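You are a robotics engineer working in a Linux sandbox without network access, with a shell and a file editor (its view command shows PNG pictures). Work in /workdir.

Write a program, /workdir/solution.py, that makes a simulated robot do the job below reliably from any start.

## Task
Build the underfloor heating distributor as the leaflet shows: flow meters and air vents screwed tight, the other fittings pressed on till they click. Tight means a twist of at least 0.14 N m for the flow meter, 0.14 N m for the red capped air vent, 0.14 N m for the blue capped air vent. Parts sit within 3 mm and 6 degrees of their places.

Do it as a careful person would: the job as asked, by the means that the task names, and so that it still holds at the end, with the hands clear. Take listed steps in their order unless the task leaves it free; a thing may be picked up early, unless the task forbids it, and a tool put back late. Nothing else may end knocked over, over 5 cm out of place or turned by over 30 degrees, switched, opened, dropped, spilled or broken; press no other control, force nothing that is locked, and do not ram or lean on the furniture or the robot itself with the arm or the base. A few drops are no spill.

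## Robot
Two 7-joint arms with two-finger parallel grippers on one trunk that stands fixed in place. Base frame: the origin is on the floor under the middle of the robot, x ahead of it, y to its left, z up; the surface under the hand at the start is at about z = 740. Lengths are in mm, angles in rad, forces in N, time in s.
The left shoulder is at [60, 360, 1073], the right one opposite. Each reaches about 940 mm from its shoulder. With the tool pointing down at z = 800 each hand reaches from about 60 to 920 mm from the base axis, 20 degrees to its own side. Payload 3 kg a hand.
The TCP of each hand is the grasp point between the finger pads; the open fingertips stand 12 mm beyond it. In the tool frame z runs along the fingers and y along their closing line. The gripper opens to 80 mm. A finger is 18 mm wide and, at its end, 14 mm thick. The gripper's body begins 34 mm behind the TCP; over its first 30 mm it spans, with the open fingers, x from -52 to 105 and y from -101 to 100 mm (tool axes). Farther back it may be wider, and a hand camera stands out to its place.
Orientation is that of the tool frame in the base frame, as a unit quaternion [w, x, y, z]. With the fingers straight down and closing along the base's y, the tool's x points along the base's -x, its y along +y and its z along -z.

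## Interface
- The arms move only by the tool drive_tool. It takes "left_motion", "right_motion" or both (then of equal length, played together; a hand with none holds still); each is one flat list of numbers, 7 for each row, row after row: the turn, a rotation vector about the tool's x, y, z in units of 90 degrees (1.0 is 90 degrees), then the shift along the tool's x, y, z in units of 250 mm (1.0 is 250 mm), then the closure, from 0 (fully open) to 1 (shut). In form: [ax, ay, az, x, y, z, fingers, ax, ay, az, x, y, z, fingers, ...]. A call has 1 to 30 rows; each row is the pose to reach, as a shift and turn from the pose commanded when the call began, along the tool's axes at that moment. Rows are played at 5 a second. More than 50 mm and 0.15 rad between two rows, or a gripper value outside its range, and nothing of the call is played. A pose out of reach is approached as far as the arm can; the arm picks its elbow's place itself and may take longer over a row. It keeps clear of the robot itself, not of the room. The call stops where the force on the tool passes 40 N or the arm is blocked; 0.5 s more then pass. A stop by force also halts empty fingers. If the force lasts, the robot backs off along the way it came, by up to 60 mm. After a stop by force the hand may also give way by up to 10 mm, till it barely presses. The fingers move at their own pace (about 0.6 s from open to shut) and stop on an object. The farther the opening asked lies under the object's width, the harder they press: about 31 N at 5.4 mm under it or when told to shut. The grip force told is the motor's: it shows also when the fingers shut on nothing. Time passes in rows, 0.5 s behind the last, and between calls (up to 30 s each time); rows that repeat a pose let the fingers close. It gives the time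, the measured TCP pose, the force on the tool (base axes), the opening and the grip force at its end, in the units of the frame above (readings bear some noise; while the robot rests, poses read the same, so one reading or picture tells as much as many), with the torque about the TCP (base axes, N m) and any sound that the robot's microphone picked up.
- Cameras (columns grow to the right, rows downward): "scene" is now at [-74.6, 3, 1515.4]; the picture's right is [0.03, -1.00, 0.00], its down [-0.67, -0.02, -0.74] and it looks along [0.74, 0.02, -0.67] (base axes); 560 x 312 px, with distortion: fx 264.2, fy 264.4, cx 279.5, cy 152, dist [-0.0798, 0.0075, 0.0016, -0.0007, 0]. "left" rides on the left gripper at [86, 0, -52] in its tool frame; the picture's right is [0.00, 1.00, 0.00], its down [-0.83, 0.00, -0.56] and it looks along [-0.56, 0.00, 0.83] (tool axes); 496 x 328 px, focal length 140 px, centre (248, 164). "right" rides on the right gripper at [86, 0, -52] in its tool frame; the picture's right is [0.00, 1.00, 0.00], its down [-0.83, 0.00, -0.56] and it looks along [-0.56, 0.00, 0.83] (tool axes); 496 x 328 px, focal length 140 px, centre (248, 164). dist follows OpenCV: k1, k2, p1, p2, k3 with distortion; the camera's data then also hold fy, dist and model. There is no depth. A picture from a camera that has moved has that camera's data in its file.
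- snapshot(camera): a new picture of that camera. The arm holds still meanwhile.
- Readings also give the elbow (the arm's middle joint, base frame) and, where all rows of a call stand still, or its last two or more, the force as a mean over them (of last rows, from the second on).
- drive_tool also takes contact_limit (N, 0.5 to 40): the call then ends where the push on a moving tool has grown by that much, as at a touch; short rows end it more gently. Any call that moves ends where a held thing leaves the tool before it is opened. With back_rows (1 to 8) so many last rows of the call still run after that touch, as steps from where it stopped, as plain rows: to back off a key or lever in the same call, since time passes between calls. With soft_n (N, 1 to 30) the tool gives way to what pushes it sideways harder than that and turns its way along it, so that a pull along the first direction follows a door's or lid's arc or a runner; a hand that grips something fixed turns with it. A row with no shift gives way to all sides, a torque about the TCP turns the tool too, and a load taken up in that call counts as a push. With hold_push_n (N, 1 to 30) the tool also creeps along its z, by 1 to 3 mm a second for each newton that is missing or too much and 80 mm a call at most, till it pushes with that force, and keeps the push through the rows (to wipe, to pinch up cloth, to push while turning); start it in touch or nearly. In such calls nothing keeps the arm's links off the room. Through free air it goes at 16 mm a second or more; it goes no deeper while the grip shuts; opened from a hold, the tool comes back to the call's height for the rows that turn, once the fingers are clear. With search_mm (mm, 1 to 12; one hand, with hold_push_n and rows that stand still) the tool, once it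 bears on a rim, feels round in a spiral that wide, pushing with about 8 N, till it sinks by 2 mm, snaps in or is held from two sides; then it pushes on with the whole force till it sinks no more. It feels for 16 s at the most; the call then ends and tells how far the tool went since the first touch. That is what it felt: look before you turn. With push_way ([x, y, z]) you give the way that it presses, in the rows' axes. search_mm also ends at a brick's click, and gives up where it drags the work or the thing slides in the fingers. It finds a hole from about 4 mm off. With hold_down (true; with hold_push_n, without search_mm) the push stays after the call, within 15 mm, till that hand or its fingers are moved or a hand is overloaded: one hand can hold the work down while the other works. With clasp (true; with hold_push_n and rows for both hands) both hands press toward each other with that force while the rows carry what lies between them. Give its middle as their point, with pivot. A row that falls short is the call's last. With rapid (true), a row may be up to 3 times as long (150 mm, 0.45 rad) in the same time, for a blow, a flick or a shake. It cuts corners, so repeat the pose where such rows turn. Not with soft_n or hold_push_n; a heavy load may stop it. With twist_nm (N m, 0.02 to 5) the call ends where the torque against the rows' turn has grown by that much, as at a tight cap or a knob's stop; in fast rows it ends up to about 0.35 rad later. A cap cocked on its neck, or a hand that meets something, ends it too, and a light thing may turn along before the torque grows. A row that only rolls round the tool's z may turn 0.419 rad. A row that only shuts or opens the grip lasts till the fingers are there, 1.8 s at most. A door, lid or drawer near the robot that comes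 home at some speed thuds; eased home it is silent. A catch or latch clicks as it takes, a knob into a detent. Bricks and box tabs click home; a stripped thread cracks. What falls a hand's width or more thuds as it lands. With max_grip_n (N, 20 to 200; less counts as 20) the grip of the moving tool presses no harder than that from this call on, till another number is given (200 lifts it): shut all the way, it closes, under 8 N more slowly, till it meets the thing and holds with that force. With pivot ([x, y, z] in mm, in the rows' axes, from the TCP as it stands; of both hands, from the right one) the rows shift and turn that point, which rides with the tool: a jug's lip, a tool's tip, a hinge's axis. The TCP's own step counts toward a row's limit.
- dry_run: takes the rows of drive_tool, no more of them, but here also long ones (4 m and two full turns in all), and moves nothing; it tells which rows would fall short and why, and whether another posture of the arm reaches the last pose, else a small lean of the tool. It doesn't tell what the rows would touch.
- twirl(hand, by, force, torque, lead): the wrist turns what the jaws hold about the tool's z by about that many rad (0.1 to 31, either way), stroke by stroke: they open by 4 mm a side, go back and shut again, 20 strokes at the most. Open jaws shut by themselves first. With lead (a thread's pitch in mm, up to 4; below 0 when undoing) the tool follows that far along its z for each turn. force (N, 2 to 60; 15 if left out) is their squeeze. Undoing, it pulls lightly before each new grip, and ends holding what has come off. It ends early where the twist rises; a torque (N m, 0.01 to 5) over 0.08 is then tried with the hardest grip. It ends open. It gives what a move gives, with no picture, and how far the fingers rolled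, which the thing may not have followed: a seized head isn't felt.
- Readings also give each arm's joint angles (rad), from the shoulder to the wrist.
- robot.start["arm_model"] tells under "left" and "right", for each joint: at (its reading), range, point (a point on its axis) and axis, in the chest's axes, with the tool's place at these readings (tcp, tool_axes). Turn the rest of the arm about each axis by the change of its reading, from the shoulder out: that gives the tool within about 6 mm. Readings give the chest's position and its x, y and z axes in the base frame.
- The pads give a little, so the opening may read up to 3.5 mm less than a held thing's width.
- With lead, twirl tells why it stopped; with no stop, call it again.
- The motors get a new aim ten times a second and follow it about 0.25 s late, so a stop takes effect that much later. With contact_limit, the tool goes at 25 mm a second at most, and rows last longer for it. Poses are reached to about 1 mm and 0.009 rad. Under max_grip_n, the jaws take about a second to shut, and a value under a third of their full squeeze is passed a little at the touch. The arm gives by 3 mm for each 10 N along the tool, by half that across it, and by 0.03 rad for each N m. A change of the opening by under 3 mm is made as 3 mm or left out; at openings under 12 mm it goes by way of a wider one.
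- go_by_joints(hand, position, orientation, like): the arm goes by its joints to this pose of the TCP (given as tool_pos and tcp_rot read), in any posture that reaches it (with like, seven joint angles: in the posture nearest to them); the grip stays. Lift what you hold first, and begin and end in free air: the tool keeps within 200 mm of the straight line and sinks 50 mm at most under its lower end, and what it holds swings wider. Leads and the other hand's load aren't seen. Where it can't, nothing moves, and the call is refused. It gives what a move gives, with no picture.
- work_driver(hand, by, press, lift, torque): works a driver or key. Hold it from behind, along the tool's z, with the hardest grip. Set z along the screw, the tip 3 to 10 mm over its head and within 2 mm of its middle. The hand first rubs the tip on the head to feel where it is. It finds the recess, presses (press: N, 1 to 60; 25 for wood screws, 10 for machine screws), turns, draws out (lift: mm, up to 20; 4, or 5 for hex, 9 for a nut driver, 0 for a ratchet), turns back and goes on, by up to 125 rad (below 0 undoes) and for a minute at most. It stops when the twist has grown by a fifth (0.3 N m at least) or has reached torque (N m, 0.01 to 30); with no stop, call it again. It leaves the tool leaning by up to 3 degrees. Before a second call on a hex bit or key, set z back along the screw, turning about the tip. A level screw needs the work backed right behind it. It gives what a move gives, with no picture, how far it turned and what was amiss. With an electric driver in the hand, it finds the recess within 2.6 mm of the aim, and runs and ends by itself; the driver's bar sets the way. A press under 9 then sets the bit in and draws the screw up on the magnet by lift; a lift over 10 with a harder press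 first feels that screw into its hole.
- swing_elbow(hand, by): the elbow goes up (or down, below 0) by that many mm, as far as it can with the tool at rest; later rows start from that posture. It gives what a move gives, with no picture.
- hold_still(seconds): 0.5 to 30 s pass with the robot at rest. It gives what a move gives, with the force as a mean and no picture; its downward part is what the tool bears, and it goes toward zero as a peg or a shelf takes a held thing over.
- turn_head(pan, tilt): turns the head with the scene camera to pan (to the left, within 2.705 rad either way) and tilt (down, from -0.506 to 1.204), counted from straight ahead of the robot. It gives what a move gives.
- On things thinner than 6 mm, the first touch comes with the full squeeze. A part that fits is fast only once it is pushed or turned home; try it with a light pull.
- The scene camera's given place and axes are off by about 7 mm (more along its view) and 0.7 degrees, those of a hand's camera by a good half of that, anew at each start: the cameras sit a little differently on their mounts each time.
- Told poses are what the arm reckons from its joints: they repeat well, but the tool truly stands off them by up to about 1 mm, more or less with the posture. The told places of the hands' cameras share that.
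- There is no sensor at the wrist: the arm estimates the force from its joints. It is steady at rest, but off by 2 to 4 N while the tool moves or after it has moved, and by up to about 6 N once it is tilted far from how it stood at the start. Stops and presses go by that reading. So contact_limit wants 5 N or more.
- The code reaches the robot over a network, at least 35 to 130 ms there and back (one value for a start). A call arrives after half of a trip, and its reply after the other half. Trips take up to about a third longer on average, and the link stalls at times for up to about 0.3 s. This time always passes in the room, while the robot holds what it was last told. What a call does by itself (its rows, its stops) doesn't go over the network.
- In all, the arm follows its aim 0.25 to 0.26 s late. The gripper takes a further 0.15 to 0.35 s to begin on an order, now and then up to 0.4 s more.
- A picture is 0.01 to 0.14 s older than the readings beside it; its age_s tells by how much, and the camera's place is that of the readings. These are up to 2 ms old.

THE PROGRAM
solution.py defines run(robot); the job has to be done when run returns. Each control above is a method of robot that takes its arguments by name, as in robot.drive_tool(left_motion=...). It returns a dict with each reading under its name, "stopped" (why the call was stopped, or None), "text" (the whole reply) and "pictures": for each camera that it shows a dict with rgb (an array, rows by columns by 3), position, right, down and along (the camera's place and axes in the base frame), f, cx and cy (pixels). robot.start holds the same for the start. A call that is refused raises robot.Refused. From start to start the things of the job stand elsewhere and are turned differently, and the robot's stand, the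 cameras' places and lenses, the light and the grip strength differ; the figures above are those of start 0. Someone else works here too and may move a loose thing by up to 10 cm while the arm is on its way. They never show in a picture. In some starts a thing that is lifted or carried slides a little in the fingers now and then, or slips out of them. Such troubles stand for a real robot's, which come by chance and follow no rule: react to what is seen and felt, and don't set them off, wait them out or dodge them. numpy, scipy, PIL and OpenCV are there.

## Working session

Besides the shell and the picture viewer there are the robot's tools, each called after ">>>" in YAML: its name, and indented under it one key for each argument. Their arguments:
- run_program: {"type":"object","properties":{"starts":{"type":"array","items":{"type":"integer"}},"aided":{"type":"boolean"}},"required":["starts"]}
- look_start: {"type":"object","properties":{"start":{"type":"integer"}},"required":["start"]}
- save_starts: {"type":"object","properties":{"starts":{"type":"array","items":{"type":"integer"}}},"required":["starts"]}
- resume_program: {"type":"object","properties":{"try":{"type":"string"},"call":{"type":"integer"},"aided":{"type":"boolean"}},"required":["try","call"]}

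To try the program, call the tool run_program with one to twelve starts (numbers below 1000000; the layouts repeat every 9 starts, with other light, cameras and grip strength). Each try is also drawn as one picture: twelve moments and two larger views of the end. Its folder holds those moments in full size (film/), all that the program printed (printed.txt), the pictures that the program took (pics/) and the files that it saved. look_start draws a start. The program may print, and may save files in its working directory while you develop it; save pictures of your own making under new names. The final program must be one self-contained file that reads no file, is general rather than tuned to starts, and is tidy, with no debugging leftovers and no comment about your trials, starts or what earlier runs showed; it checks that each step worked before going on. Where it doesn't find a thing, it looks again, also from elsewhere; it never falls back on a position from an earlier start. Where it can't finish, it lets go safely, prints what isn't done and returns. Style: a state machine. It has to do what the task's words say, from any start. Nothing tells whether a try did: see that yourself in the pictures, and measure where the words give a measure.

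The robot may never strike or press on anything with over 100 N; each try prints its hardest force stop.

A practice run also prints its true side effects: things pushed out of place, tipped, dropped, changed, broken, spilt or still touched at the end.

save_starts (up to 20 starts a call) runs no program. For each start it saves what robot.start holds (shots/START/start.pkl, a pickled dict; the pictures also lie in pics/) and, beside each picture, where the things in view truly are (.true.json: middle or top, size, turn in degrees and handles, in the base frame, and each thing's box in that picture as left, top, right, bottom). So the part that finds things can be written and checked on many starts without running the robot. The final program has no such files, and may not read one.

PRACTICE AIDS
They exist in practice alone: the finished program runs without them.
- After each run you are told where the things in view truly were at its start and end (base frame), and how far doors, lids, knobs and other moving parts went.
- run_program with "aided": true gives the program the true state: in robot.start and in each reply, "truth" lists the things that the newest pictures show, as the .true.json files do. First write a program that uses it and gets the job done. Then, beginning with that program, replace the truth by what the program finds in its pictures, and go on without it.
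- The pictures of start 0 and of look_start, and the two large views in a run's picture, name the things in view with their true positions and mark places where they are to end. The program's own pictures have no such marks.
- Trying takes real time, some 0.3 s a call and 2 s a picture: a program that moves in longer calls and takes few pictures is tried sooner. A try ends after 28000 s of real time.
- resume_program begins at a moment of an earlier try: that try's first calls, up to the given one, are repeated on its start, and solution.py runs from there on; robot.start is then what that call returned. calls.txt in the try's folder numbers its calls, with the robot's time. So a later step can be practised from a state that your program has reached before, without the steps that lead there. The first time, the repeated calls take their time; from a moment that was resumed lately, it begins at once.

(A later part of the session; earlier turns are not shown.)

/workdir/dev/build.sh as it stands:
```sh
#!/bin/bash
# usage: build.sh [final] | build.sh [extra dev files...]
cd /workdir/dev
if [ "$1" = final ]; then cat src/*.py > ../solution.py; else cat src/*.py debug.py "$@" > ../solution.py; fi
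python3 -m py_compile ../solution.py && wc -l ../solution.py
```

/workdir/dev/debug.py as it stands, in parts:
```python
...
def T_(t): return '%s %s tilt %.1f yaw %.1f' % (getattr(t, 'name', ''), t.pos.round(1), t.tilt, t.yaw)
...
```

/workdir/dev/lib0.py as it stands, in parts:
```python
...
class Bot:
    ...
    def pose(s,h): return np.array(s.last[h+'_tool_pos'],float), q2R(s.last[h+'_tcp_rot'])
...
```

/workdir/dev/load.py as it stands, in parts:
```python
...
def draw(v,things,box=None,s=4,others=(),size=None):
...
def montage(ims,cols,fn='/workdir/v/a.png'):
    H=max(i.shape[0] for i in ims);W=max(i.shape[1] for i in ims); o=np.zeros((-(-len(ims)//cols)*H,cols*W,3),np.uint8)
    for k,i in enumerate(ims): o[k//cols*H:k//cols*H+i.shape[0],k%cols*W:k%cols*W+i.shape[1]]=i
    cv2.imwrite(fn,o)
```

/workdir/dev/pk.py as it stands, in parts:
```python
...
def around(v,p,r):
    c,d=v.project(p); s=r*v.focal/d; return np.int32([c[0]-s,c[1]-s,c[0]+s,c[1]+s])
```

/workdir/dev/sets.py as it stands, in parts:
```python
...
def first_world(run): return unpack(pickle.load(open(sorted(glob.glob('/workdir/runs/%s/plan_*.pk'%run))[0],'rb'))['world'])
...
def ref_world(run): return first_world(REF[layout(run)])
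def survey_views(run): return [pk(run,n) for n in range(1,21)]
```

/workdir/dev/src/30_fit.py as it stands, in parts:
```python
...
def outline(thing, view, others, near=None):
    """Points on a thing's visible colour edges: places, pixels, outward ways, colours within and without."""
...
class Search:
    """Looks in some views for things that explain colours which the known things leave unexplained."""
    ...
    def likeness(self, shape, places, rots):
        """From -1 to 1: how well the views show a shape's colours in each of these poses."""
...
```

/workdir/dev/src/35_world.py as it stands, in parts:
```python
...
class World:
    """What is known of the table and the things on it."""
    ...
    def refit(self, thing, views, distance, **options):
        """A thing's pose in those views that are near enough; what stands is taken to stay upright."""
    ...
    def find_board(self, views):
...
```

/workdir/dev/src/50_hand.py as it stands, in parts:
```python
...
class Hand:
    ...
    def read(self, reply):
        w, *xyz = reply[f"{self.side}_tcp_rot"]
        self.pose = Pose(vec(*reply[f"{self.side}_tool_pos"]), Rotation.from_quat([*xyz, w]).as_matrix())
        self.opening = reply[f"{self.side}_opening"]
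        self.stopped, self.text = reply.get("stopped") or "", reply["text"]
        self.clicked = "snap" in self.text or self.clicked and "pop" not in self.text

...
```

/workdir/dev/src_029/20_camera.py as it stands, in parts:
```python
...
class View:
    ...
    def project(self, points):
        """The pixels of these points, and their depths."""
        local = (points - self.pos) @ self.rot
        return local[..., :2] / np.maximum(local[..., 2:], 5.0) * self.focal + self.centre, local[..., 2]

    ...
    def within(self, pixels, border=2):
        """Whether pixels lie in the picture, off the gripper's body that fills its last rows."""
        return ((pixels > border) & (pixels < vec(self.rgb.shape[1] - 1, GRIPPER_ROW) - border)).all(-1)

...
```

```bash
cd /workdir/dev; cat src/60_machine.py
```

```text
# ---------------------------------------------------------------- the state machine

# Poses of the left hand, mirrored for the right: x, y, height over the table, yaw, lean and roll.
SURVEY_POSES = ((560, 260, 160, 0, 0, 0), (760, 130, 190, 0, 10, 0), (760, 400, 180, 0, 10, 0),
                (720, 330, 160, 70, 0, 0), (720, 260, 160, -80, 0, 0), (560, 200, 140, -70, -20, 0),
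                (520, 180, 120, 0, -25, 0), (520, 280, 130, 0, 0, 25), (520, 160, 130, 0, 0, -25),
                (560, 220, 120, 60, 15, 0))
PARKED = (450, 480, 210, 0, 0, 0)
TABLE = 740.0                   # about; the cameras measure it
PITCH, TURNS = 2.0, 3.0         # of the threads
TWIST = 0.22                    # N m; a stroke that meets this much has found its part tight
SLOT_TRIES, ALL_TRIES = 30, 80  # setbacks and moves aside that one slot and the whole job may take

State = Enum("State", "SURVEY PLAN AIM PICK CARRY LAY INSERT PRESS SCREW RELEASE CHECK REGRIP FIND RECOVER END")


class Hopeless(Exception):
    """The job cannot be finished."""


def aligned(place, hold, seat, kind):
    """The tool's pose near a planned one that puts a held part squarely into its seat."""
    rot = swing((place @ hold).rot[:, 2], seat.rot[:, 2]) @ place.rot
    if not kind.round:
        rot = turn("z", wrap(seat.yaw - (Pose(place.pos, rot) @ hold).yaw, 180)) @ rot
    return Pose(seat.pos - rot @ hold.pos, rot)


def pecks(kind):
    """Shifts and turns with which to try a seat again."""
    if kind is KINDS["bar"]:
        return [(vec(x, y, 0), yaw) for y in (0, 1.8, -1.8)
                for x, yaw in ((0, 0), (1.3, 0), (-1.3, 0), (0, 0.8), (0, -0.8))]
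    return [(turn("z", angle) @ vec(radius, 0, 0), 0) for radius, count in ((0, 1), (1.4, 6), (2.8, 10))
            for angle in np.arange(count) * 360 / count]


class Builder:
    """Each state is the method of its name, and gives the next state."""

    def __init__(self, robot):
        self.robot, self.world = robot, World(TABLE)
        self.hands = {side: Hand(robot, side) for side in SIGN}
        self.hand = None            # the one at work; the other is parked
        self.move = self.seat = self.taken = None
        self.home = False           # whether the part at work has clicked, or is tight
        self.turned = 0.0           # how far it has been screwed in
        self.misses = []            # poses that an arm has refused in the present round of planning
        self.pecks, self.failed, self.slot_tries, self.all_tries = [], [], 0, 0

    def run(self, state=State.SURVEY):
        try:
            while state is not State.END:
                state = self.step(state)
        except Hopeless as reason:
            print(f"Giving up: {reason}.")
        self.withdraw()
        undone = [slot.name for slot in self.world.slots if not slot.filled] if self.world.board else ["everything"]
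        print(f"Not fitted: {', '.join(undone)}." if undone else "The distributor is built.")

    def step(self, state):
        try:
            return getattr(self, state.name.lower())()
        except (Trouble, self.robot.Refused) as trouble:
            print(f"{state.name}: {trouble}")
            self.failed += [self.move] if self.move else []
            self.spend_try()
            return State.RECOVER

    def spend_try(self):
        self.slot_tries, self.all_tries = self.slot_tries + 1, self.all_tries + 1
        if self.slot_tries > SLOT_TRIES or self.all_tries > ALL_TRIES:
            raise Hopeless("too many tries have failed")

    def withdraw(self):
        for hand in self.hands.values():
            try:
                if hand.part:
                    self.free_hand()
                self.park(hand)
            except (Trouble, self.robot.Refused) as trouble:
                print(f"Withdrawing: {trouble}")

    def stance(self, hand, values):
        x, y, height, yaw, lean, roll = values
        sign = SIGN[hand.side]
        return Pose(vec(x, sign * y, self.world.table + height), tool(sign * yaw, lean, sign * roll))

    def take(self, side):
        """Makes one hand the working one."""
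        for hand in self.hands.values():
            if hand.side != side:
                self.park(hand)
        self.hand = self.hands[side]
        return self.hand

    def park(self, hand):
        goal = self.stance(hand, PARKED)
        if apart(hand.pose.pos, goal.pos) > 20:
            hand.travel(self.world, goal, 80)

    def look_round(self, side, stances):
        hand, views = self.take(side), []
        for values in stances:
            hand.travel(self.world, self.stance(hand, values), 80)
            views.append(hand.look())
        return views

    # ---- looking

    def survey(self):
        world, views = self.world, {side: self.look_round(side, SURVEY_POSES) for side in SIGN}
        world.table = float(np.mean([TABLE] + [calibrate(views[side], TABLE, rough=True)[1] for side in SIGN]))
        for side, hand in self.hands.items():
            hand.mount, _ = calibrate(views[side], world.table, rough=False)
            hand.tint = colour_cast(views[side], world.table)
            for view in views[side]:
                view.tint = hand.tint
        world.find_board(views["left"] + views["right"])
        world.find_missing(views["left"] + views["right"])
        return State.PLAN

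    def find(self):
        """Looks for missing parts near where they last were, and then all over the table."""
        world = self.world
        x, y, _ = world.missing[0].middle
        side = "left" if y > world.board.pos[1] else "right"
        x, y = np.clip(x, 540, 800), np.clip(SIGN[side] * y, 20, 480)
        views = self.look_round(side, ((x - 20, y + 110, 170, -55, 5, 0), (x - 70, y, 170, 0, 5, 0),
                                       (x - 30, max(y - 110, 30), 170, 45, 0, 0)))
        for side in (side, *(other for other in SIGN if other != side), None):
            world.review(views)
            world.find_missing(views)
            if not world.missing:
                return State.PLAN
            if side:
                views += self.look_round(side, SURVEY_POSES[:6])
        raise Hopeless(f"the {world.missing[0].name} is nowhere to be seen")

    # ---- choosing

    def plan(self):
        world, self.misses = self.world, []
        if world.missing:
            self.spend_try()
            return State.FIND
        slot = next((slot for slot in world.slots if not slot.filled), None)
        if slot is None:
            return State.END
        parts = sorted((part for part in world.loose if part.name == slot.name),
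                       key=lambda part: (not stands(part), apart(part.pos, slot.seat.pos)))
        urgent = [part for part in world.loose if not stands(part) and part.name not in BARS]
        urgent += [part for part in shut_in(world) if part.name != slot.name]
        self.move = self.clearing_move(urgent) if urgent else None
        self.move = self.move or (self.bar_move(slot, parts[0]) if slot.name in BARS else self.part_move(slot, parts))
        if self.move is None:
            raise Hopeless(f"no way to take the {slot.name} to its place")
        if self.move.slot:
            return State.AIM
        self.spend_try()
        return State.PICK

    def bar_move(self, slot, bar):
        """Takes a bar to its seat, or first a part out of its way."""
        if not stands(bar):
            return None
        for move, blockers in bar_moves(self.world, slot, bar):
            move = self.clearing_move(blockers) if blockers else self.best([move])
            if move:
                return move
        return None

    def part_move(self, slot, parts):
        """Takes a part to a slot; failing that to a better spot; failing that, makes room around it."""
        slots = [other for other in self.world.slots if other.name == "clamp" == slot.name and not other.filled]
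        moves = [move for slot in slots or [slot] for part in parts if stands(part)
                 for move in fitting_moves(self.world, slot, part)]
        return self.best(moves) or self.clearing_move(parts)

    def clearing_move(self, parts):
        """Sets one of these parts aside, or else a neighbour that hems it in."""
        def aside(candidates):
            return next(filter(None, (self.best(moves) for part in candidates for moves in aside_moves(world, part))), None)

        def neighbours():
            for part in filter(lambda part: hemmed_in(world, part), parts):
                others = (other for other in world.loose if other not in parts and other.name not in BARS)
                yield from sorted((other for other in others if apart(other.middle, part.middle) < 140),
                                  key=lambda other: apart(other.middle, part.middle))

        world = self.world
        return aside(parts) or aside(neighbours())

    def best(self, moves):
        """The best of these moves that the arm itself agrees to."""
        def blame(move):
            return sum(move.side == other.side and move.part is other.part
                       and between(move.pick.rot, other.pick.rot) < 25 for other in self.failed)

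        for move in sorted(moves, key=lambda move: 2 * blame(move) - move.score)[:60]:
            over_pick, over_place = (pose.at_height(self.world.table + 170) for pose in (move.pick, move.place))
            poses = [over_pick, move.pick, over_pick, midway(over_pick, over_place), over_place, move.place]
            poses += [move.place.turned(turn("z", spin), move.slot.seat.pos) for spin in move.stroke if spin]
            if not any(side == move.side and miss.near(pose, 12, 4) for side, miss in self.misses for pose in poses):
                hand = self.take(move.side)
                miss = hand.first_miss([midway(hand.pose, over_pick), *poses])
                if miss is None:
                    return move
                self.misses.append((move.side, miss))
        return None

    # ---- taking and carrying

    def aim(self):
        """Measures the seat with the empty hand, held as it will be when it brings the part."""
        slot = self.move.slot
        views = self.hand.look_twice(self.world, self.move.place, 60)
        near = None if slot.name in BARS else (slot.seat.pos, 40)
        fit = settle(slot.base, views, SLIDE, self.world.things, near)
        if fit.share < 0.3 or fit.points < 10:
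            raise Trouble(f"the seat of the {slot.name} is not to be seen")
        self.seat = fit.pose @ slot.offset
        return State.PICK

    def pick(self):
        world, hand, move, part = self.world, self.hand, self.move, self.move.part
        is_bar = part.name in BARS
        opening = BAR_OPENING if is_bar else move.width + SPARE
        if stands(part):
            hand.travel(world, backed(rocked(move.pick, ROCKING), 70) if is_bar else move.pick, opening)
            views = [hand.look()]
        else:
            views = hand.look_twice(world, move.pick, opening)
        world.review(views)
        if world.missing:
            return State.PLAN
        if is_bar:
            goal = rocked(move.pick, ROCKING)
            touched = hand.feel(goal, way=-goal.rot[:, 2])
        elif ease(world, world.terrain(), hand.side, move.pick, opening) == -np.inf:
            self.spend_try()
            return State.PLAN
        else:
            touched = hand.feel(move.pick)
        if touched:
            raise Trouble(f"the fingers met something on their way to the {part.name}")
        views.append(hand.look())
        fit = world.refit(part, views[-1:], 200)
        if fit.share < 0.15 or apart(fit.pose.middle, part.middle) > 3.5:
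            world.lose(part)
            raise Trouble(f"the {part.name} has been moved")
        if is_bar:
            part.put(fit.pose)
            self.grip_bar()
        else:
            self.grip_part(views)
        self.taken, self.home, hand.clicked = hand.pose, False, False
        return State.CARRY

    def grip_part(self, views):
        hand, move, part = self.hand, self.move, self.move.part
        seen = self.world.refit(part, views, 200).pose
        hand.jaws(0, max_grip_n=200)
        if hand.opening < 8 or not move.rough and abs(hand.opening - move.width + 0.7) > 2.5:
            hand.jaws(move.width + SPARE)
            raise Trouble(f"the fingers did not close squarely on the {part.name}")
        hold = hand.pose.inverse() @ seen       # the pads then square the part up and centre it
        middle = (hold @ move.grip).place(PAD * UP)
        hold = hold.turned(swing((hold @ move.grip).rot[:, 1], vec(0, 1, 0)), middle).shifted(vec(0, -middle[1], 0))
        hand.part, hand.hold, hand.width = part, hold, hand.opening if move.rough else move.width

    def grip_bar(self):
        """Shuts on a bar's edges and rocks the tool till the bar has rolled flat between the pads."""
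        hand, move = self.hand, self.move
        hand.jaws(0, max_grip_n=200)
        for _ in range(5):
            pick = move.pick.shifted(hand.pose.place(PAD * UP) - move.pick.place(PAD * UP))
            hand.play([rocked(pick, angle * ROCKING) for angle in (0.5, 0, 0.5, 1, 0.5, 0)])
            if hand.opening < move.width + 1:
                break
        upright = move.place.inverse() @ move.slot.seat
        tilted = (hand.pose @ upright).rot          # the bar now stands on one edge on its rest
        axis = self.world.table + REST_HEIGHT + BAR_TOP / 2 * (abs(tilted[2, 0]) + tilted[2, 2]) - 1
        if abs(hand.opening - move.width) > 1.5 or hand.pose.pos[2] > axis + 4:
            hand.play([hand.pose] * 8, np.linspace(hand.opening, BAR_OPENING, 8))
            raise Trouble(f"the {move.part.name} does not lie flat and deep between the pads")
        held = hand.pose @ upright
        held = held.shifted(hand.pose.rot[:, 2] * (axis - held.place(BAR_TOP / 2 * UP)[2]) / hand.pose.rot[2, 2])
        hand.part, hand.hold, hand.width = move.part, hand.pose.inverse() @ held, move.width
        hand.play(stepped([hand.pose, Pose(hand.pose.pos + vec(-3, 0, 3), move.pick.rot)], 5))

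    def target(self):
        """The tool's pose with the held part in its seat."""
        return aligned(self.move.place, self.hand.hold, self.seat, kind_of(self.move.part))

    def carry(self):
        if self.move.slot is None:
            self.hand.travel(self.world, self.move.place)
            return State.LAY
        self.hand.travel(self.world, self.target())
        if self.move.part.name in BARS:
            self.measure_bar()
        self.pecks = pecks(kind_of(self.move.part))
        return State.INSERT

    def measure_bar(self):
        """Looks how the bar lies between the pads."""
        hand, bar = self.hand, self.hand.part
        view, (x, y, z) = hand.look(), hand.pose.rot.T
        ways_off = [np.r_[x, 0, 0, 0], np.r_[z, 0, 0, 0], np.r_[0, 0, 0, y], np.r_[0, 0, 0, 0.3 * UP]]
        others = [thing for thing in self.world.things if thing is not bar]

        def settled(pose, reaches):
            return settle(Thing(bar.name, pose), [view], ways_off, others, (hand.pose.pos, 200), reaches)

        shifts = (0 * z, -7 * z, 7 * z, 14 * z, 9 * x, -9 * x)
        fit = max((settled(bar.shifted(shift), (6, 4, 2.5)) for shift in shifts), key=lambda fit: fit.share)
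        fit = settled(fit.pose, (4, 2.5, 2.5, 1.5, 1.5))
        if fit.share < 0.35:
            raise Trouble(f"the {bar.name} is not to be made out between the fingers")
        hand.hold = hand.pose.inverse() @ fit.pose
        bar.put(fit.pose)

    def lay(self):
        stood = stands(self.taken @ self.hand.hold)
        self.put_down(self.move.place)
        self.hand.travel(self.world, self.hand.pose)
        if stood:
            self.world.review([self.hand.look()])
        else:                       # it may have rolled, or fallen either way
            self.world.lose(self.move.part)
        return State.PLAN

    def put_down(self, place):
        """Lowers the held part till it stands, and lets go."""
        hand, part = self.hand, self.hand.part
        hand.feel(place.shifted(-1.5 * UP), slow=8)
        hand.let_go(hand.width + SPARE)
        part.put(toppled(part, self.world.table + (REST_HEIGHT - OUTLETS if part.name in BARS else 0)))

    # ---- fitting

    def rise(self):
        """How high the held part's foot stands over its seat."""
        return self.hand.pose.pos[2] - self.target().pos[2]

    def at_seat(self):
        return self.move.slot is not None and apart(self.move.part.pos, self.seat.pos) < 10

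    def lift_off(self):
        """Raises the held part off its seat, so gently that nothing is torn out; tells whether it came free."""
        hand, start, part = self.hand, self.hand.pose, self.move.part
        way = max(kind_of(part).rim + 3 - self.rise(), 2.5)
        if part.name in BARS:
            return hand.play(stepped([start, start.shifted(way * UP)], 5))
        ended = hand.play(stepped([start, start.shifted(way * UP)], 1.2), contact_limit=8)
        return ended or hand.pose.pos[2] > start.pos[2] + 2.5

    def insert(self):
        """Lowers the part onto its seat; where it stands on a rim, the next try is a little to the side."""
        hand, part, kind = self.hand, self.move.part, kind_of(self.move.part)
        fasten = State.RELEASE if part.name in BARS else State.SCREW if kind.screwed else State.PRESS
        if self.rise() < kind.rim + 3 and not self.lift_off():
            return fasten
        if not self.pecks:
            raise Trouble(f"the {part.name} does not go into its place")
        (shift, yaw), self.turned = self.pecks.pop(0), 0.0
        goal = self.target().turned(turn("z", yaw), self.seat.pos).shifted(shift)
        touched = hand.feel(goal.shifted(-6 * UP), slow=kind.rim + 10)
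        if hand.clicked or touched and -3 < self.rise() < kind.entered:
            self.home = part.name in BARS
            return fasten
        if not 0 < self.rise() < kind.rim + 2.5:
            if part.name not in BARS:
                raise Trouble(f"the {part.name} does not sit in the fingers as it was taken")
            self.spend_try()
            self.lift_off()
            self.measure_bar()
        return State.INSERT

    def press(self):
        """Presses the part till it clicks; if it does not, it is rocked about its foot in case it has jammed."""
        hand, start = self.hand, self.hand.pose
        for force, angle in ((28, 0), (34, 0), (32, 5), (32, -5)):
            if not hand.clicked:
                goal = start.turned(about(angle * unit(flat(start.rot[:, 1]))), self.seat.pos)
                hand.feel(goal.shifted(-26 * UP), force, slow=26)
        self.home = hand.clicked
        if not self.home and self.lift_off():
            raise Trouble(f"the {self.move.part.name} does not click")
        return State.RELEASE

    def screw(self):
        """Turns the part stroke by stroke, till three strokes in a row end at the twist of a tight one."""
        hand, part, (first, last) = self.hand, self.move.part, self.move.stroke
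        wide, axis, entry = release_opening(part, hand.width), part.pos, hand.pose
        depth = np.clip(self.rise(), 0, PITCH * TURNS)

        def arc(start, angle, sink=0.0):
            return [start.turned(turn("z", share * angle), axis).shifted(-share * sink * UP)
                    for share in np.linspace(0, 1, int(abs(angle) / 7) + 2)[1:]]

        stalls, spin, turned = 0, 0.0, 0.0
        while True:
            start, sink = hand.pose, (1.2 if turned < 60 else 0) + PITCH * (spin - last) / 360
            due = self.turned + spin - last > (TURNS - 0.1) * 360
            free = hand.play(arc(start, last - spin, sink), twist_nm=TWIST if due else 2 * TWIST)
            stalls = 0 if free else stalls + 1
            reached = spin + wrap(hand.pose.yaw - start.yaw)
            turned, self.turned = (angle + max(spin - reached, 10) for angle in (turned, self.turned))
            if stalls == 3 or turned > (TURNS + 2) * 360:
                self.home = True
                return State.RELEASE
            level = entry.shifted(-min(PITCH * turned / 360, depth) * UP)
            back = arc(level.turned(turn("z", reached), axis), first - reached)
            hand.part = None
            hand.play([hand.pose] + back, wide)
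            hand.play(back[-1:] * 3, [wide, 0, 0], max_grip_n=200)
            hand.part, spin = part, first

    def release(self):
        hand, part = self.hand, self.move.part
        hand.let_go(hand.width + 18 if part.name in BARS else release_opening(part, hand.width))
        part.put(Pose(self.seat.pos, part.rot if part.name == "clamp" else self.seat.rot))
        hand.travel(self.world, hand.pose)
        return State.CHECK

    def check(self):
        """Looks whether the part sits where it should; in doubt, also from elsewhere."""
        world, hand, slot, part = self.world, self.hand, self.move.slot, self.move.part
        ways_off = LIFT + ([1] if part.name in BARS else [])
        fit = settle(part, [hand.look()], ways_off, world.things)
        if fit.share < 0.35 or abs(fit.pose.pos[2] - part.pos[2]) > 2:
            views = hand.look_twice(world, self.move.place)
            fit = max((settle(Thing(part.name, part.shifted(rise * UP)), views, ways_off, world.fixtures)
                       for rise in (0, 5, kind_of(part).rim)), key=lambda fit: fit.share)
        if fit.share < 0.3:
            world.lose(part)
            raise Trouble(f"the {part.name} is not in its place")
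        if fit.pose.pos[2] > self.seat.pos[2] + 3 or not self.home:
            print(f"The {part.name} is not home yet.")
            self.spend_try()
            part.put(fit.pose)
            return State.REGRIP
        world.loose.remove(part)
        slot.part.put(slot.seat.shifted(flat(fit.pose.pos - self.seat.pos)))
        slot.filled, self.slot_tries, self.failed = True, 0, []
        return State.PLAN

    def regrip(self):
        """Takes hold again of a part that stands on its seat without being home."""
        hand, part = self.hand, self.move.part
        hand.feel(self.target().shifted(part.pos - self.seat.pos))
        hand.jaws(0, max_grip_n=200)
        hand.part, self.pecks = part, pecks(kind_of(part))
        return State.INSERT

    # ---- setbacks

    def free_hand(self):
        """Puts the held part back where it was taken from; tells whether it was left on its seat instead."""
        hand = self.hand
        if self.at_seat() and (hand.lost_hold() or not self.lift_off()):
            self.release()
            return True
        if hand.lost_hold():
            self.world.lose(hand.part)
            hand.let_go(hand.width + SPARE)
        else:
            hand.travel(self.world, self.taken)
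            self.put_down(self.taken)
        return False

    def recover(self):
        """Frees the working hand and looks what has changed."""
        world, hand = self.world, self.hand
        if world.board is None:
            return State.SURVEY
        if hand.part and self.free_hand():
            return State.CHECK
        hand.travel(world, hand.pose)
        if not world.missing:
            world.review([hand.look()])
        return State.PLAN


def run(robot):
    Builder(robot).run()
```

```bash
cd /workdir/dev; cat debug.py ed.py lg.py pk.py sets.py t32.py h1.py h2.py; ls ../runs | tail -50
```

```text
# ======== development only
import pickle, traceback, time as _time
np.set_printoptions(precision=1, suppress=True, linewidth=200)
class D:
    n = 0; t = 0.0; state = ''; calls = 0; log = open('log.txt', 'w'); truth = []; b = None; events = []
def L(*a):
    print('%7.1f c%d %-8s' % (D.t, D.calls, D.state), *a, file=D.log, flush=True)
def tool_angles(rot):
    import warnings; warnings.simplefilter('ignore'); return Rotation.from_matrix(rot @ DOWN).as_euler("ZYX", degrees=True) * [1, -1, 1]
def P_(p): return '%s%s' % (p.pos.round(1), tool_angles(p.rot).round(1))
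def T_(t): return '%s %s tilt %.1f yaw %.1f' % (getattr(t, 'name', ''), t.pos.round(1), t.tilt, t.yaw)
def pack(w):
    f = lambda t: (t.name, t.pos, t.rot)
    return dict(table=w.table, board=w.board and f(w.board), rests=[f(t) for t in w.rests], loose=[f(t) for t in w.loose],
                missing=[f(t) for t in w.missing], slots=[(s.filled, f(s.part)) for s in w.slots])
def unpack(d):
    g = lambda t: Thing(t[0], Pose(t[1], t[2])); w = World(d['table'])
    if d['board']:
        w.board = g(d['board']); w.slots = leaflet(w.board)
        w.rests, w.loose, w.missing = ([g(t) for t in d[k]] for k in ('rests', 'loose', 'missing'))
        for s, (filled, t) in zip(w.slots, d['slots']): s.filled = filled; s.part.put(g(t))
    return w
class Stop(BaseException): pass
D.began = _time.time(); D.most_calls, D.most_time = 1400, 3600
class Spy:
    def __init__(s, r): s.r = r; s.start = r.start; s.Refused = r.Refused; D.t = r.start['time']
    def __getattr__(s, name):
        def call(**kw):
            if D.calls > D.most_calls or _time.time() - D.began > D.most_time: raise Stop()
            D.calls += 1; x = getattr(s.r, name)(**kw); D.t = x.get('time', D.t)
            notes = [l.split('; the commanded')[0][:150] for l in x['text'].split('\n') if 'heard' in l or 'stopped' in l or 'out of reach' in l or 'short' in l]
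            if name == 'drive_tool':
                h = 'left' if 'left_motion' in kw else 'right'; q = x[h + '_tcp_rot']
                L('   drive', h[0], len(kw[h + '_motion']) // 7, {k: v for k, v in kw.items() if 'motion' not in k} or '', vec(*x[h + '_tool_pos']),
                  tool_angles(Rotation.from_quat([*q[1:], q[0]]).as_matrix()), 'o', x[h + '_opening'], 'F', x[h + '_wrist_force'], 'Tz', x[h + '_ft_torque'][2],
                  [n.replace('; the commanded pose is now the measured one', '') for n in notes] or '')
                D.last = x
            elif name == 'snapshot':
                D.n += 1; h = kw['camera']; b = D.b; a = b.hands[h]; D.truth = x.get('truth', [])
                pic = dict(x['pictures'][h]); pic['rgb'] = cv2.imencode('.png', pic['rgb'])[1]
                pickle.dump(dict(picture=pic, side=h, pose=(a.pose.pos, a.pose.rot), opening=a.opening, mount=a.mount, tint=a.tint, truth=D.truth, world=pack(b.world),
                                 part=b.move and (b.move.part.name, b.move.part.pos, b.move.part.rot)), open('%03d_%s.pk' % (D.n, D.state.lower()), 'wb'))
                near = [t for t in D.truth if b.move and b.move.part.name.split()[-1] in t['name'] and apart(t['centre'], b.move.part.middle) < 60]
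                L('   look', D.n, *['%s %s z%s tilt %s yaw %s' % (t['name'][:14], t['centre'][:2], t['foot_top_z'][0], t['tilt'], t['yaw']) for t in near])
            else: L('  ', name, x['text'][:600].replace('\n', ' | '))
            return x
        return call
_settle = settle
def settle(thing, views, ways_off, *a, **k):
    fit = _settle(thing, views, ways_off, *a, **k); m = D.b and D.b.move
    if fit.points and (D.state in ('AIM', 'CHECK', 'INSERT', 'CARRY', 'FIND', 'REGRIP') or m and thing is m.part or fit.share < 0.45 and fit.points > 15 and D.state != 'SURVEY'):
        L('      fit', T_(fit.pose), 'moved', (fit.pose.pos - thing.pos).round(1), 'n', fit.points, 'share %.2f' % fit.share, len(views))
    return fit
_step = Builder.step
def step(self, state):
    D.b = self; D.state = state.name
    if state is State.PLAN:
        pickle.dump(dict(world=pack(self.world), mounts={h: a.mount for h, a in self.hands.items()}, tints={h: a.tint for h, a in self.hands.items()}, asked={h: a.asked for h, a in self.hands.items()},
                         side=self.hand and self.hand.side), open('plan_%04d.pk' % D.calls, 'wb'))
    t0 = _time.process_time(); nxt = _step(self, state); m = self.move
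    if state is State.PLAN and nxt in (State.AIM, State.PICK):
        L('MOVE', m.side, T_(m.part), 'pick', P_(m.pick), 'place', P_(m.place), 'slot' if m.slot else 'ASIDE', 'score %.1f' % m.score, 'joints', getattr(D, 'last', {}).get(m.side + '_joint angles'))
    if state is State.INSERT and self.hand.part: L('rise %.1f' % self.rise(), 'off', (self.hand.pose.pos - self.target().pos)[:2], 'tries', len(self.pecks))
    if state in (State.PRESS, State.SCREW) and self.hand.part: L('rise %.1f' % self.rise())
    if state is State.PICK and self.hand.part: L('hold', self.hand.hold.pos, 'planned', m.grip.inverse().pos)
    if nxt is State.RECOVER: L('TROUBLE')
    L('->', nxt.name, 'cpu %.1f' % (_time.process_time() - t0))
    return nxt
Builder.step = step
RESUME = None
def run(robot):
    b = Builder(Spy(robot)); D.b = b; t0 = _time.time()
    try:
        if RESUME:
            d = pickle.loads(RESUME); b.world = unpack(d['world']); b.hand = b.hands.get(d['side'])
            for h, a in b.hands.items(): a.mount = d['mounts'][h]; a.tint = d['tints'][h]; a.asked = d['asked'][h]
            b.run(State.PLAN)
        else: b.run()
    except Stop:
        print('STOPPED BY CAP in', D.state)
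    except Exception:
        print(traceback.format_exc()[-900:])
    print('robot %.0f s, real %.0f s, %d calls, %d pictures' % (D.t, _time.time() - t0, D.calls, D.n))
def sub(fn,a,b,n=1):
    s=open(fn).read(); assert s.count(a)>=1,(fn,a); assert n==0 or s.count(a)==n,(fn,a,s.count(a)); open(fn,'w').write(s.replace(a,b))
def cut(fn,a,b,new):
    s=open(fn).read(); i=s.index(a); j=s.index(b,i) if b else len(s); open(fn,'w').write(s[:i]+new+s[j:])
H,S,C,F,W,P,A,M=['/workdir/dev/src/%s.py'%x for x in ('00_head','10_shapes','20_camera','30_fit','35_world','40_plan','50_hand','60_machine')]
import sys,re
# lg.py run from_line to_line [drop-regex]
L=open('/workdir/runs/%s/log.txt'%sys.argv[1]).read().split('\n'); a,b=int(sys.argv[2]),int(sys.argv[3]); drop=sys.argv[4] if len(sys.argv)>4 else 'XXXX'
prev=None; out=[]
for l in L[a-1:b]:
    if '->' in l or 'every row is in' in l or re.search(drop,l): continue
    l=re.sub(r"stopped in row (\d+) \(\w+ hand\): the ",r"@\1 ",l); l=l.replace('force on the tool changed by as much as was asked','touch').replace('torque grew by the amount asked','twist').replace("'contact_limit': ",'cl').replace("'max_grip_n': ",'g').replace("'twist_nm': ",'tw')
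    l=re.sub(r' +',' ',l); l=re.sub(r'^ ?[\d.]+ ','',l); l=l.replace('[ ','[').replace(' ]',']')
    if ' fit ' in l and out and ' fit ' in out[-1] and l.split()[1] in('INSERT','CARRY') and out[-1].split()[1]==l.split()[1]: out[-1]=l[:200]; continue
    out.append(l[:200])
print('\n'.join(out))
exec(open('/workdir/dev/load.py').read())
def unpack(d):
    g = lambda t: Thing(t[0], Pose(t[1], t[2])); w = World(d['table'])
    if d['board']:
        w.board = g(d['board']); w.slots = leaflet(w.board)
        w.rests, w.loose, w.missing = ([g(t) for t in d[k]] for k in ('rests', 'loose', 'missing'))
        for s, (filled, t) in zip(w.slots, d['slots']): s.filled = filled; s.part.put(g(t))
    return w
def tints(run):
    fn='/workdir/runs/%s/tints.pk'%run
    if not os.path.exists(fn):
        vs=[pk(run,n,False) for n in range(1,21)]
        pickle.dump({h:colour_cast([v for v in vs if v.hand==h],740.) for h in SIGN},open(fn,'wb'))
    return pickle.load(open(fn,'rb'))
def pk(run,n,tinted=True):
    f=glob.glob('/workdir/runs/%s/%03d_*.pk'%(run,n))[0]; d=pickle.load(open(f,'rb')); p=dict(d['picture']); p['rgb']=cv2.imdecode(p['rgb'],1)
    m=d['mount']
    if not m.any():
        for g in sorted(glob.glob('/workdir/runs/%s/plan_*.pk'%run))[:1]: m=pickle.load(open(g,'rb'))['mounts'][d['side']]
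    v=View(p,m,(d['tint'] if d.get('tint') is not None else tints(run)[d['side']]) if tinted else None,[]); v.tp,v.tR=d['pose']; v.opening=d['opening']; dress(v); v.world=unpack(d['world']); v.table=v.world.table; v.truth=d['truth']; v.hand=d['side']; v.name=f
    v.part=d['part'] and Thing(d['part'][0],Pose(*d['part'][1:])); return v
def T_(t): return '%s %s tilt %.1f yaw %.1f' % (getattr(t, 'name', ''), t.pos.round(1), t.tilt, t.yaw)
def around(v,p,r):
    c,d=v.project(p); s=r*v.focal/d; return np.int32([c[0]-s,c[1]-s,c[0]+s,c[1]+s])
exec(open('/workdir/dev/pk.py').read())
import re
def survey_runs(): 
    return sorted([os.path.basename(d) for p in ('026','027','028','029','03?','04?') for d in glob.glob('/workdir/runs/%s_start*'%p) if os.path.exists(d+'/020_survey.pk') and glob.glob(d+'/plan_*')],key=lambda r:int(r.split('start')[1]))
def layout(run): return int(run.split('start')[1])%9
def first_world(run): return unpack(pickle.load(open(sorted(glob.glob('/workdir/runs/%s/plan_*.pk'%run))[0],'rb'))['world'])
REF={0:'028_start27',1:'027_start19',2:'028_start20',3:'028_start21',4:'028_start22',5:'028_start23',6:'028_start24',7:'028_start25',8:'028_start26'}
def ref_world(run): return first_world(REF[layout(run)])
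def survey_views(run): return [pk(run,n) for n in range(1,21)]
exec(open('sets.py').read())
runs=[r for r in survey_runs()]
if len(sys.argv)>2: runs=runs[int(sys.argv[1])::int(sys.argv[2])]
elif len(sys.argv)>1: runs=[sys.argv[1]]
for run in runs:
    t0=time.process_time(); V=survey_views(run); ref=ref_world(run); w=World(first_world(run).table)
    try: w.find_board(V)
    except Trouble as e: print(run,e); continue
    bs=w.refit(w.board,V,300).share
    w.find_missing(V)
    errs=[(min(apart(t.pos,u.pos) for u in ref.loose if u.name==t.name),t) for t in w.loose]
    sh=sorted((w.refit(t,V,350).share,t.name) for t in w.loose)
    print(run,'board %.1f %.2f'%(apart(w.board.pos,ref.board.pos),bs),'missing',[m.name for m in w.missing],'bad',[(round(e,1),T_(t)) for e,t in errs if e>4 or t.tilt>4],'max %.1f'%max(e for e,t in errs),'low',['%.2f %s'%x for x in sh[:2]],'%.0fs'%(time.process_time()-t0),flush=True)

# ======== drop harness (development only)
class Hn: todo = None; drop = False; part = None; c0 = 0; rng = None; results = []; steps = []
_plan, _carry, _find = Builder.plan, Builder.carry, Builder.find
def truth_of(part):
    near = [t for t in D.truth if part.name.split()[-1] in t['name'] and apart(t['centre'], part.middle) < 25]
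    return ['%s tilt %s' % (t['centre'], t['tilt']) for t in near]
def close(self, verdict):
    if Hn.part:
        line = '%s %s %s calls %d truth %s' % (verdict, Hn.part.name, Hn.steps, D.calls - Hn.c0, truth_of(Hn.part)); L('RESULT', line); Hn.part = None
        Hn.results.append(verdict)
def plan(self):
    w = self.world; self.misses = []
    if Hn.todo is None:
        Hn.rng = np.random.default_rng(int(abs(self.hands['left'].mount[0]) * 1e4))
        Hn.todo = [w.loose[i] for i in Hn.rng.permutation(len(w.loose)) if w.loose[i].name not in BARS]
    urgent = [p for p in w.loose if not stands(p)]
    if w.missing or urgent:
        if self.slot_tries < 16:
            if w.missing: return _plan(self)
            self.move = self.clearing_move(urgent)
            if self.move:
                self.slot_tries += 1; m = self.move; Hn.steps.append('%s%s%d>%d' % ('' if m.part is Hn.part else '*', 'R' if m.rough else '', m.part.tilt, (m.place @ m.grip.inverse()).tilt)); return State.PICK
        close(self, 'FAIL')
        for p in urgent: w.loose.remove(p); w.rests.append(p)
        w.missing.clear()
    close(self, 'ok')
    self.slot_tries = self.all_tries = 0; self.failed = []
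    while Hn.todo and D.calls < 620:
        part = Hn.todo.pop()
        self.move = part in w.loose and self.clearing_move([part])
        if self.move and self.move.part is part:
            Hn.drop, Hn.part, Hn.c0, Hn.steps = True, part, D.calls, []; return State.PICK
    print('harness', Hn.results); self.move = None
    return State.END
def carry(self):
    if not Hn.drop: return _carry(self)
    Hn.drop = False; h = self.hand; part = h.part
    share = Hn.rng.uniform(0.3, 1); over = h.pose.shifted(share * flat(self.move.place.pos - h.pose.pos))
    over = over.at_height(self.world.table + 125); h.travel(self.world, over)
    for lean in Hn.rng.permutation([50, 70, 95, -50, -70, -95] if part.name != 'clamp' and 'therm' not in part.name and 'wheel' not in part.name else [70, 95, 110, -70, -95, -110]).tolist() + [30]:
        goal = Pose(over.pos, tool(float(heading(over.rot)), lean)); goal = goal.at_height(self.world.table + 130)
        if ease(self.world, self.world.terrain(part), h.side, Pose(goal.pos[None], goal.rot[None]), 60)[0] > -9 and ease(self.world, self.world.terrain(part), h.side, Pose(goal.pos[None] - 15 * UP, goal.rot[None]), 60)[0] > -9 and h.first_miss(stepped([h.pose, goal], 30)) is None: break
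    h.play(stepped([h.pose, goal], 30)); L('DROP', part.name, 'lean', lean, T_(part)); h.part = None; h.jaws(75); h.play(stepped([h.pose, over], 30))
    self.world.lose(part); self.move = None
    return State.PLAN
def find(self):
    lost = list(self.world.missing); Hn.steps.append('F')
    try: return _find(self)
    except Hopeless: self.slot_tries = 16; return State.PLAN
    finally:
        for p in lost: L('FOUND' if p in self.world.loose else 'NOTFOUND', T_(p), 'middle', p.middle, 'truth', truth_of(p))
Builder.plan, Builder.carry, Builder.find = plan, carry, find

# ======== bar harness (development only)
class Hb: reps = {}; REPS = 7
def bar_truth(tag, self):
    h = self.hand; h.look(); t = [t for t in D.truth if self.move.part.name.split()[0] + ' banded' in t['name']]
    if t:
        t = t[0]; c = h.pose.inverse().place(vec(*t['centre']))
        L('BAR', tag, 'centre in tool', c, 'tilt', t['tilt'], 'yaw', t['yaw'], 'tool', tool_angles(h.pose.rot).round(), 'o', h.opening, 'grip', D.last[h.side + '_finger_force'], 'F', D.last[h.side + '_wrist_force'], 'T', D.last[h.side + '_ft_torque'])
_carry, _aim, _plan = Builder.carry, Builder.aim, Builder.plan
def aim(self):
    if self.move.part.name in BARS and Hb.reps.get(self.move.part.name, 0) < Hb.REPS: self.seat = self.move.slot.seat; return State.PICK
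    return _aim(self)
def carry(self):
    n = self.move.part.name
    if n not in BARS or Hb.reps.get(n, 0) >= Hb.REPS: return _carry(self)
    Hb.reps[n] = Hb.reps.get(n, 0) + 1
    bar_truth('grip', self); self.hand.travel(self.world, self.target()); bar_truth('end', self)
    self.hand.travel(self.world, self.taken); self.put_down(self.taken); self.hand.play(stepped([self.hand.pose, backed(self.hand.pose, 60)], 20)); self.world.review([self.hand.look()])
    return State.PLAN
def plan(self):
    self.slot_tries = self.all_tries = 0
    if self.world.slots[1].filled or D.calls > 520: return State.END
    return _plan(self)
Builder.carry, Builder.aim, Builder.plan = carry, aim, plan
022_start8
022_start9
023_start0
024_start10
024_start8
024_start9
025_start0
026_start0
026_start1
026_start2
026_start3
026_start4
027_start11
027_start12
027_start13
027_start14
027_start15
027_start16
027_start17
027_start18
027_start19
028_start20
028_start21
028_start22
028_start23
028_start24
028_start25
028_start26
028_start27
028_start28
029_start0
029_start1
029_start2
029_start28
029_start3
029_start4
030_start29
030_start30
030_start31
030_start32
030_start33
030_start34
030_start35
030_start36
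030_start37
031_start18
031_start24
031_start29
031_start32
031_start35
```

```bash
cd /workdir/dev; cat load.py; cat t38.py; ./build.sh; time python3 t32.py 031_start32; python3 t32.py 030_start32
```

```text
import glob,pickle,os,sys,time
for _f in sorted(glob.glob('/workdir/dev/src/*.py')): exec(compile(open(_f).read(),_f,'exec'))
np.set_printoptions(precision=2,suppress=True,linewidth=200)
def tool_angles(rot):
    import warnings; warnings.simplefilter('ignore'); return Rotation.from_matrix(rot @ DOWN).as_euler("ZYX", degrees=True) * [1, -1, 1]
SETS=sorted(glob.glob('/workdir/runs/02[02]_start*'),key=lambda d:int(d.split('start')[1]))
def raw(f):
    r=pickle.load(open(f,'rb')); h=list(r['pictures'])[0]; return r,h
def mounts(d):
    fn=d+'/mounts.pk'
    if not os.path.exists(fn):
        out={}
        for h in SIGN:
            fs=sorted(glob.glob(d+'/*_survey.pkl')) or sorted(glob.glob(d+'/%s*.pkl'%h[0]))
            vs=[View(r['pictures'][h],np.zeros(6)) for r,g in map(raw,fs) if g==h]
            t=time.time(); out[h]=calibrate(vs,740.); print(d[-12:],h,out[h][0],round(out[h][1],2),getattr(calibrate,'info',0),round(time.time()-t,1))
        pickle.dump(out,open(fn,'wb'))
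    return pickle.load(open(fn,'rb'))
def load(f):
    r,h=raw(f); m=mounts(os.path.dirname(f))[h]; v=View(r['pictures'][h],m[0]); v.table=m[1]; v.hand=h; v.truth=r.get('truth',[]); v.name=f
    st=r['state']; q=st[h+'_tcp_rot']; v.tp=vec(*st[h+'_tool_pos']); v.tR=Rotation.from_quat([*q[1:],q[0]]).as_matrix(); v.opening=st[h+'_opening']
    if 'dress' in globals(): dress(v)
    return v
def short(n):
    for k,s in (('clamp','clamp'),('flow','flow meter'),('actuator','actuator')):
        if k in n: return s
    for k,s in (('bar','bar'),('vent','vent'),('thermo','thermometer'),('wheel','wheel')):
        if k in n: return n.split()[0]+' '+s
def true_things(v,z=None):
    out=[]
    for t in v.truth:
        n=short(t['name'])
        if n is None or t['tilt']>3: continue
        R=turn('z',t['yaw']+90); p=vec(*t['centre'][:2],t['foot_top_z'][0])
        if 'bar' in n: p=p+vec(0,0,18)-R@vec(0,22.5,0)
        out.append(Thing(n,Pose(p+(v.table-740)*UP,R)))
    return out
def dress(v):
    v.fingers=[Thing('finger',Pose(v.tp+s*v.opening/2*v.tR[:,1],v.tR@np.diag([s,s,1.]))) for s in (1,-1)]
def draw(v,things,box=None,s=4,others=(),size=None):
    im=np.ascontiguousarray(v.rgb[...,::-1]); im=(255*(im/255.)**.8).astype(np.uint8)
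    if box is None:
        c=np.vstack([v.project(t.place(t.shape.corners))[0] for t in things]); box=np.r_[np.maximum(c.min(0)-8,0),np.minimum(c.max(0)+8,[495,327])].astype(int)
    x0,y0,x1,y1=box
    if size: s=size/max(x1-x0,y1-y0,1)
    M=np.float32([[-s,0,s*x1],[0,-s,s*y1]]); out=cv2.warpAffine(im,M,(size,size) if size else (int(s*(x1-x0)),int(s*(y1-y0))),flags=cv2.INTER_CUBIC)
    for t in things:
        P,px,w,i,o=outline(t,v,[u for u in others if u is not t and not (u.name==t.name and apart(u.pos,t.pos)<12)])
        if not len(P): continue
        d=edge_offsets(v,px,w,i,o,2.5)
        for p,n,e in zip(px,w,d):
            cv2.circle(out,tuple(np.int32(M@np.r_[p,1])),1,(0,255,0) if np.isfinite(e) else (255,0,255),-1)
            if np.isfinite(e): cv2.line(out,tuple(np.int32(M@np.r_[p,1])),tuple(np.int32(M@np.r_[p+e*n,1])),(0,255,255))
    return out
def montage(ims,cols,fn='/workdir/v/a.png'):
    H=max(i.shape[0] for i in ims);W=max(i.shape[1] for i in ims); o=np.zeros((-(-len(ims)//cols)*H,cols*W,3),np.uint8)
    for k,i in enumerate(ims): o[k//cols*H:k//cols*H+i.shape[0],k%cols*W:k%cols*W+i.shape[1]]=i
    cv2.imwrite(fn,o)
# bench of FIND episodes: t38.py part n_parts [filter]
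exec(open('pk.py').read())
import re
def episodes():
    for run in sorted(os.path.basename(d) for d in glob.glob('/workdir/runs/029_*')+glob.glob('/workdir/runs/03[0-9]_*')):
        if not os.path.exists('/workdir/runs/%s/log.txt'%run): continue
        looks=[]
        for l in open('/workdir/runs/%s/log.txt'%run):
            m=re.search(r'FIND +look (\d+)',l)
            if m: looks.append(int(m.group(1)))
            if ' FOUND ' in l and looks:
                name=re.search(r'FOUND ([a-z ]+) \[',l).group(1); mid=vec(*map(float,re.search(r'middle \[([^\]]*)\]',l).group(1).split())); tilt=float(re.search(r'tilt (\S+)',l).group(1))
                t=re.search(r"truth \['\[([^\]]*)\] tilt (\d+)",l)
                if t: mid,tilt,sure=vec(*map(float,t.group(1).split(','))),float(t.group(2)),True
                else:
                    sure=False
                    if 'wheel' in name and (tilt>95 or 0<tilt<45 and mid[2]<750): tilt,sure=180,True
                yield run,looks[:3] if len(looks)<=3 else looks,name,mid,tilt,sure
            if re.search(r'FIND +->',l): looks=[]
if __name__=='__main__':
    k,n=int(sys.argv[1]),int(sys.argv[2]); flt=sys.argv[3] if len(sys.argv)>3 else ''
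    good=0; tot=0; T=0
    for i,(run,looks,name,mid,tilt,sure) in enumerate(episodes()):
        if i%n!=k or not re.search(flt,'%s %s:%d'%(name,run,looks[0])): continue
        vs=[pk(run,j) for j in looks]; w=vs[0].world
        t0=time.time(); fit=w.sighting(name,Search(vs,w.things)); T+=time.time()-t0
        ok=fit and abs(fit.pose.tilt-tilt)<8 and apart(fit.pose.middle,mid)<(4 if sure and 'wheel' not in name else 10); good+=bool(ok); tot+=1
        if not ok or flt: print('ok ' if ok else 'BAD' if sure else '???',run[2:],looks[0],len(looks),name,mid,tilt,'->',fit and '%s %.0f n%d %.2f'%(fit.pose.middle,fit.pose.tilt,fit.points,fit.share),getattr(w,'info',''),flush=True)
    print(good,'of',tot,'%.1f s each'%(T/tot))
1907 ../solution.py
031_start32 board 0.4 0.63 missing [] bad [(4.7, 'clamp [742.5 327.3 753.7] tilt 156.2 yaw 161.9'), (4.5, 'clamp [ 701.8 -399.2  754.4] tilt 150.2 yaw -178.5'), (236.1, 'clamp [ 848.5 -625.3  846. ] tilt 61.7 yaw -54.3')] max 236.1 low ['0.58 clamp', '0.62 blue bar'] 73s
030_start32 board 0.3 0.63 missing ['clamp'] bad [] max 3.5 low ['0.52 clamp', '0.55 clamp'] 72s
real	1m5.683s
user	1m12.475s
sys	0m0.875s
```

```bash
cd /workdir/dev; cat > t40.py <<'E'
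exec(open('sets.py').read())
run=sys.argv[1]; V=survey_views(run); ref=ref_world(run); w=World(first_world(run).table); w.find_board(V)
w.rests=ref.rests; w.loose=[t for t in ref.loose]
ims=[]
for t in w.loose:
    if t.name=='clamp':
        fit=w.refit(t,V,350,reaches=(4,3,2.5,2,1.5)); print(T_(fit.pose),fit.points,round(fit.share,2))
        others=[u for u in w.things if u is not t]
        s=Search(V,others); print('likeness',s.likeness(t.shape,fit.pose.pos[None],fit.pose.rot[None]))
        vs=sorted(V,key=lambda v:np.linalg.norm(v.pos-t.middle))
        vs=[v for v in vs if v.within(v.project(t.middle)[0])][:5]
        print([ (round(np.linalg.norm(v.pos-t.middle)),len(outline(fit.pose,v,others)[0])) for v in vs])
        ims+=[draw(v,[fit.pose],around(v,t.middle,50),others=others,size=240) for v in vs]
montage(ims,5)
E
python3 t40.py 031_start32
```

```text
clamp [566.6 418.7 740. ] tilt 0.0 yaw -150.6 348 0.47
likeness [0.21]
[(265, 37), (268, 62), (275, 62), (291, 62), (318, 62)]
clamp [741.5 324.6 740. ] tilt 0.0 yaw -19.2 486 0.64
likeness [0.44]
[(208, 62), (220, 62), (234, 62), (302, 56), (302, 62)]
clamp [ 782.5 -398.5  740. ] tilt 0.0 yaw 1.3 294 0.57
likeness [0.36]
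[(229, 46), (241, 62), (268, 62), (356, 62), (368, 62)]
clamp [ 700.8 -394.7  740. ] tilt 0.0 yaw 8.8 443 0.56
likeness [0.38]
[(214, 36), (215, 62), (251, 62), (303, 62), (335, 44)]
```

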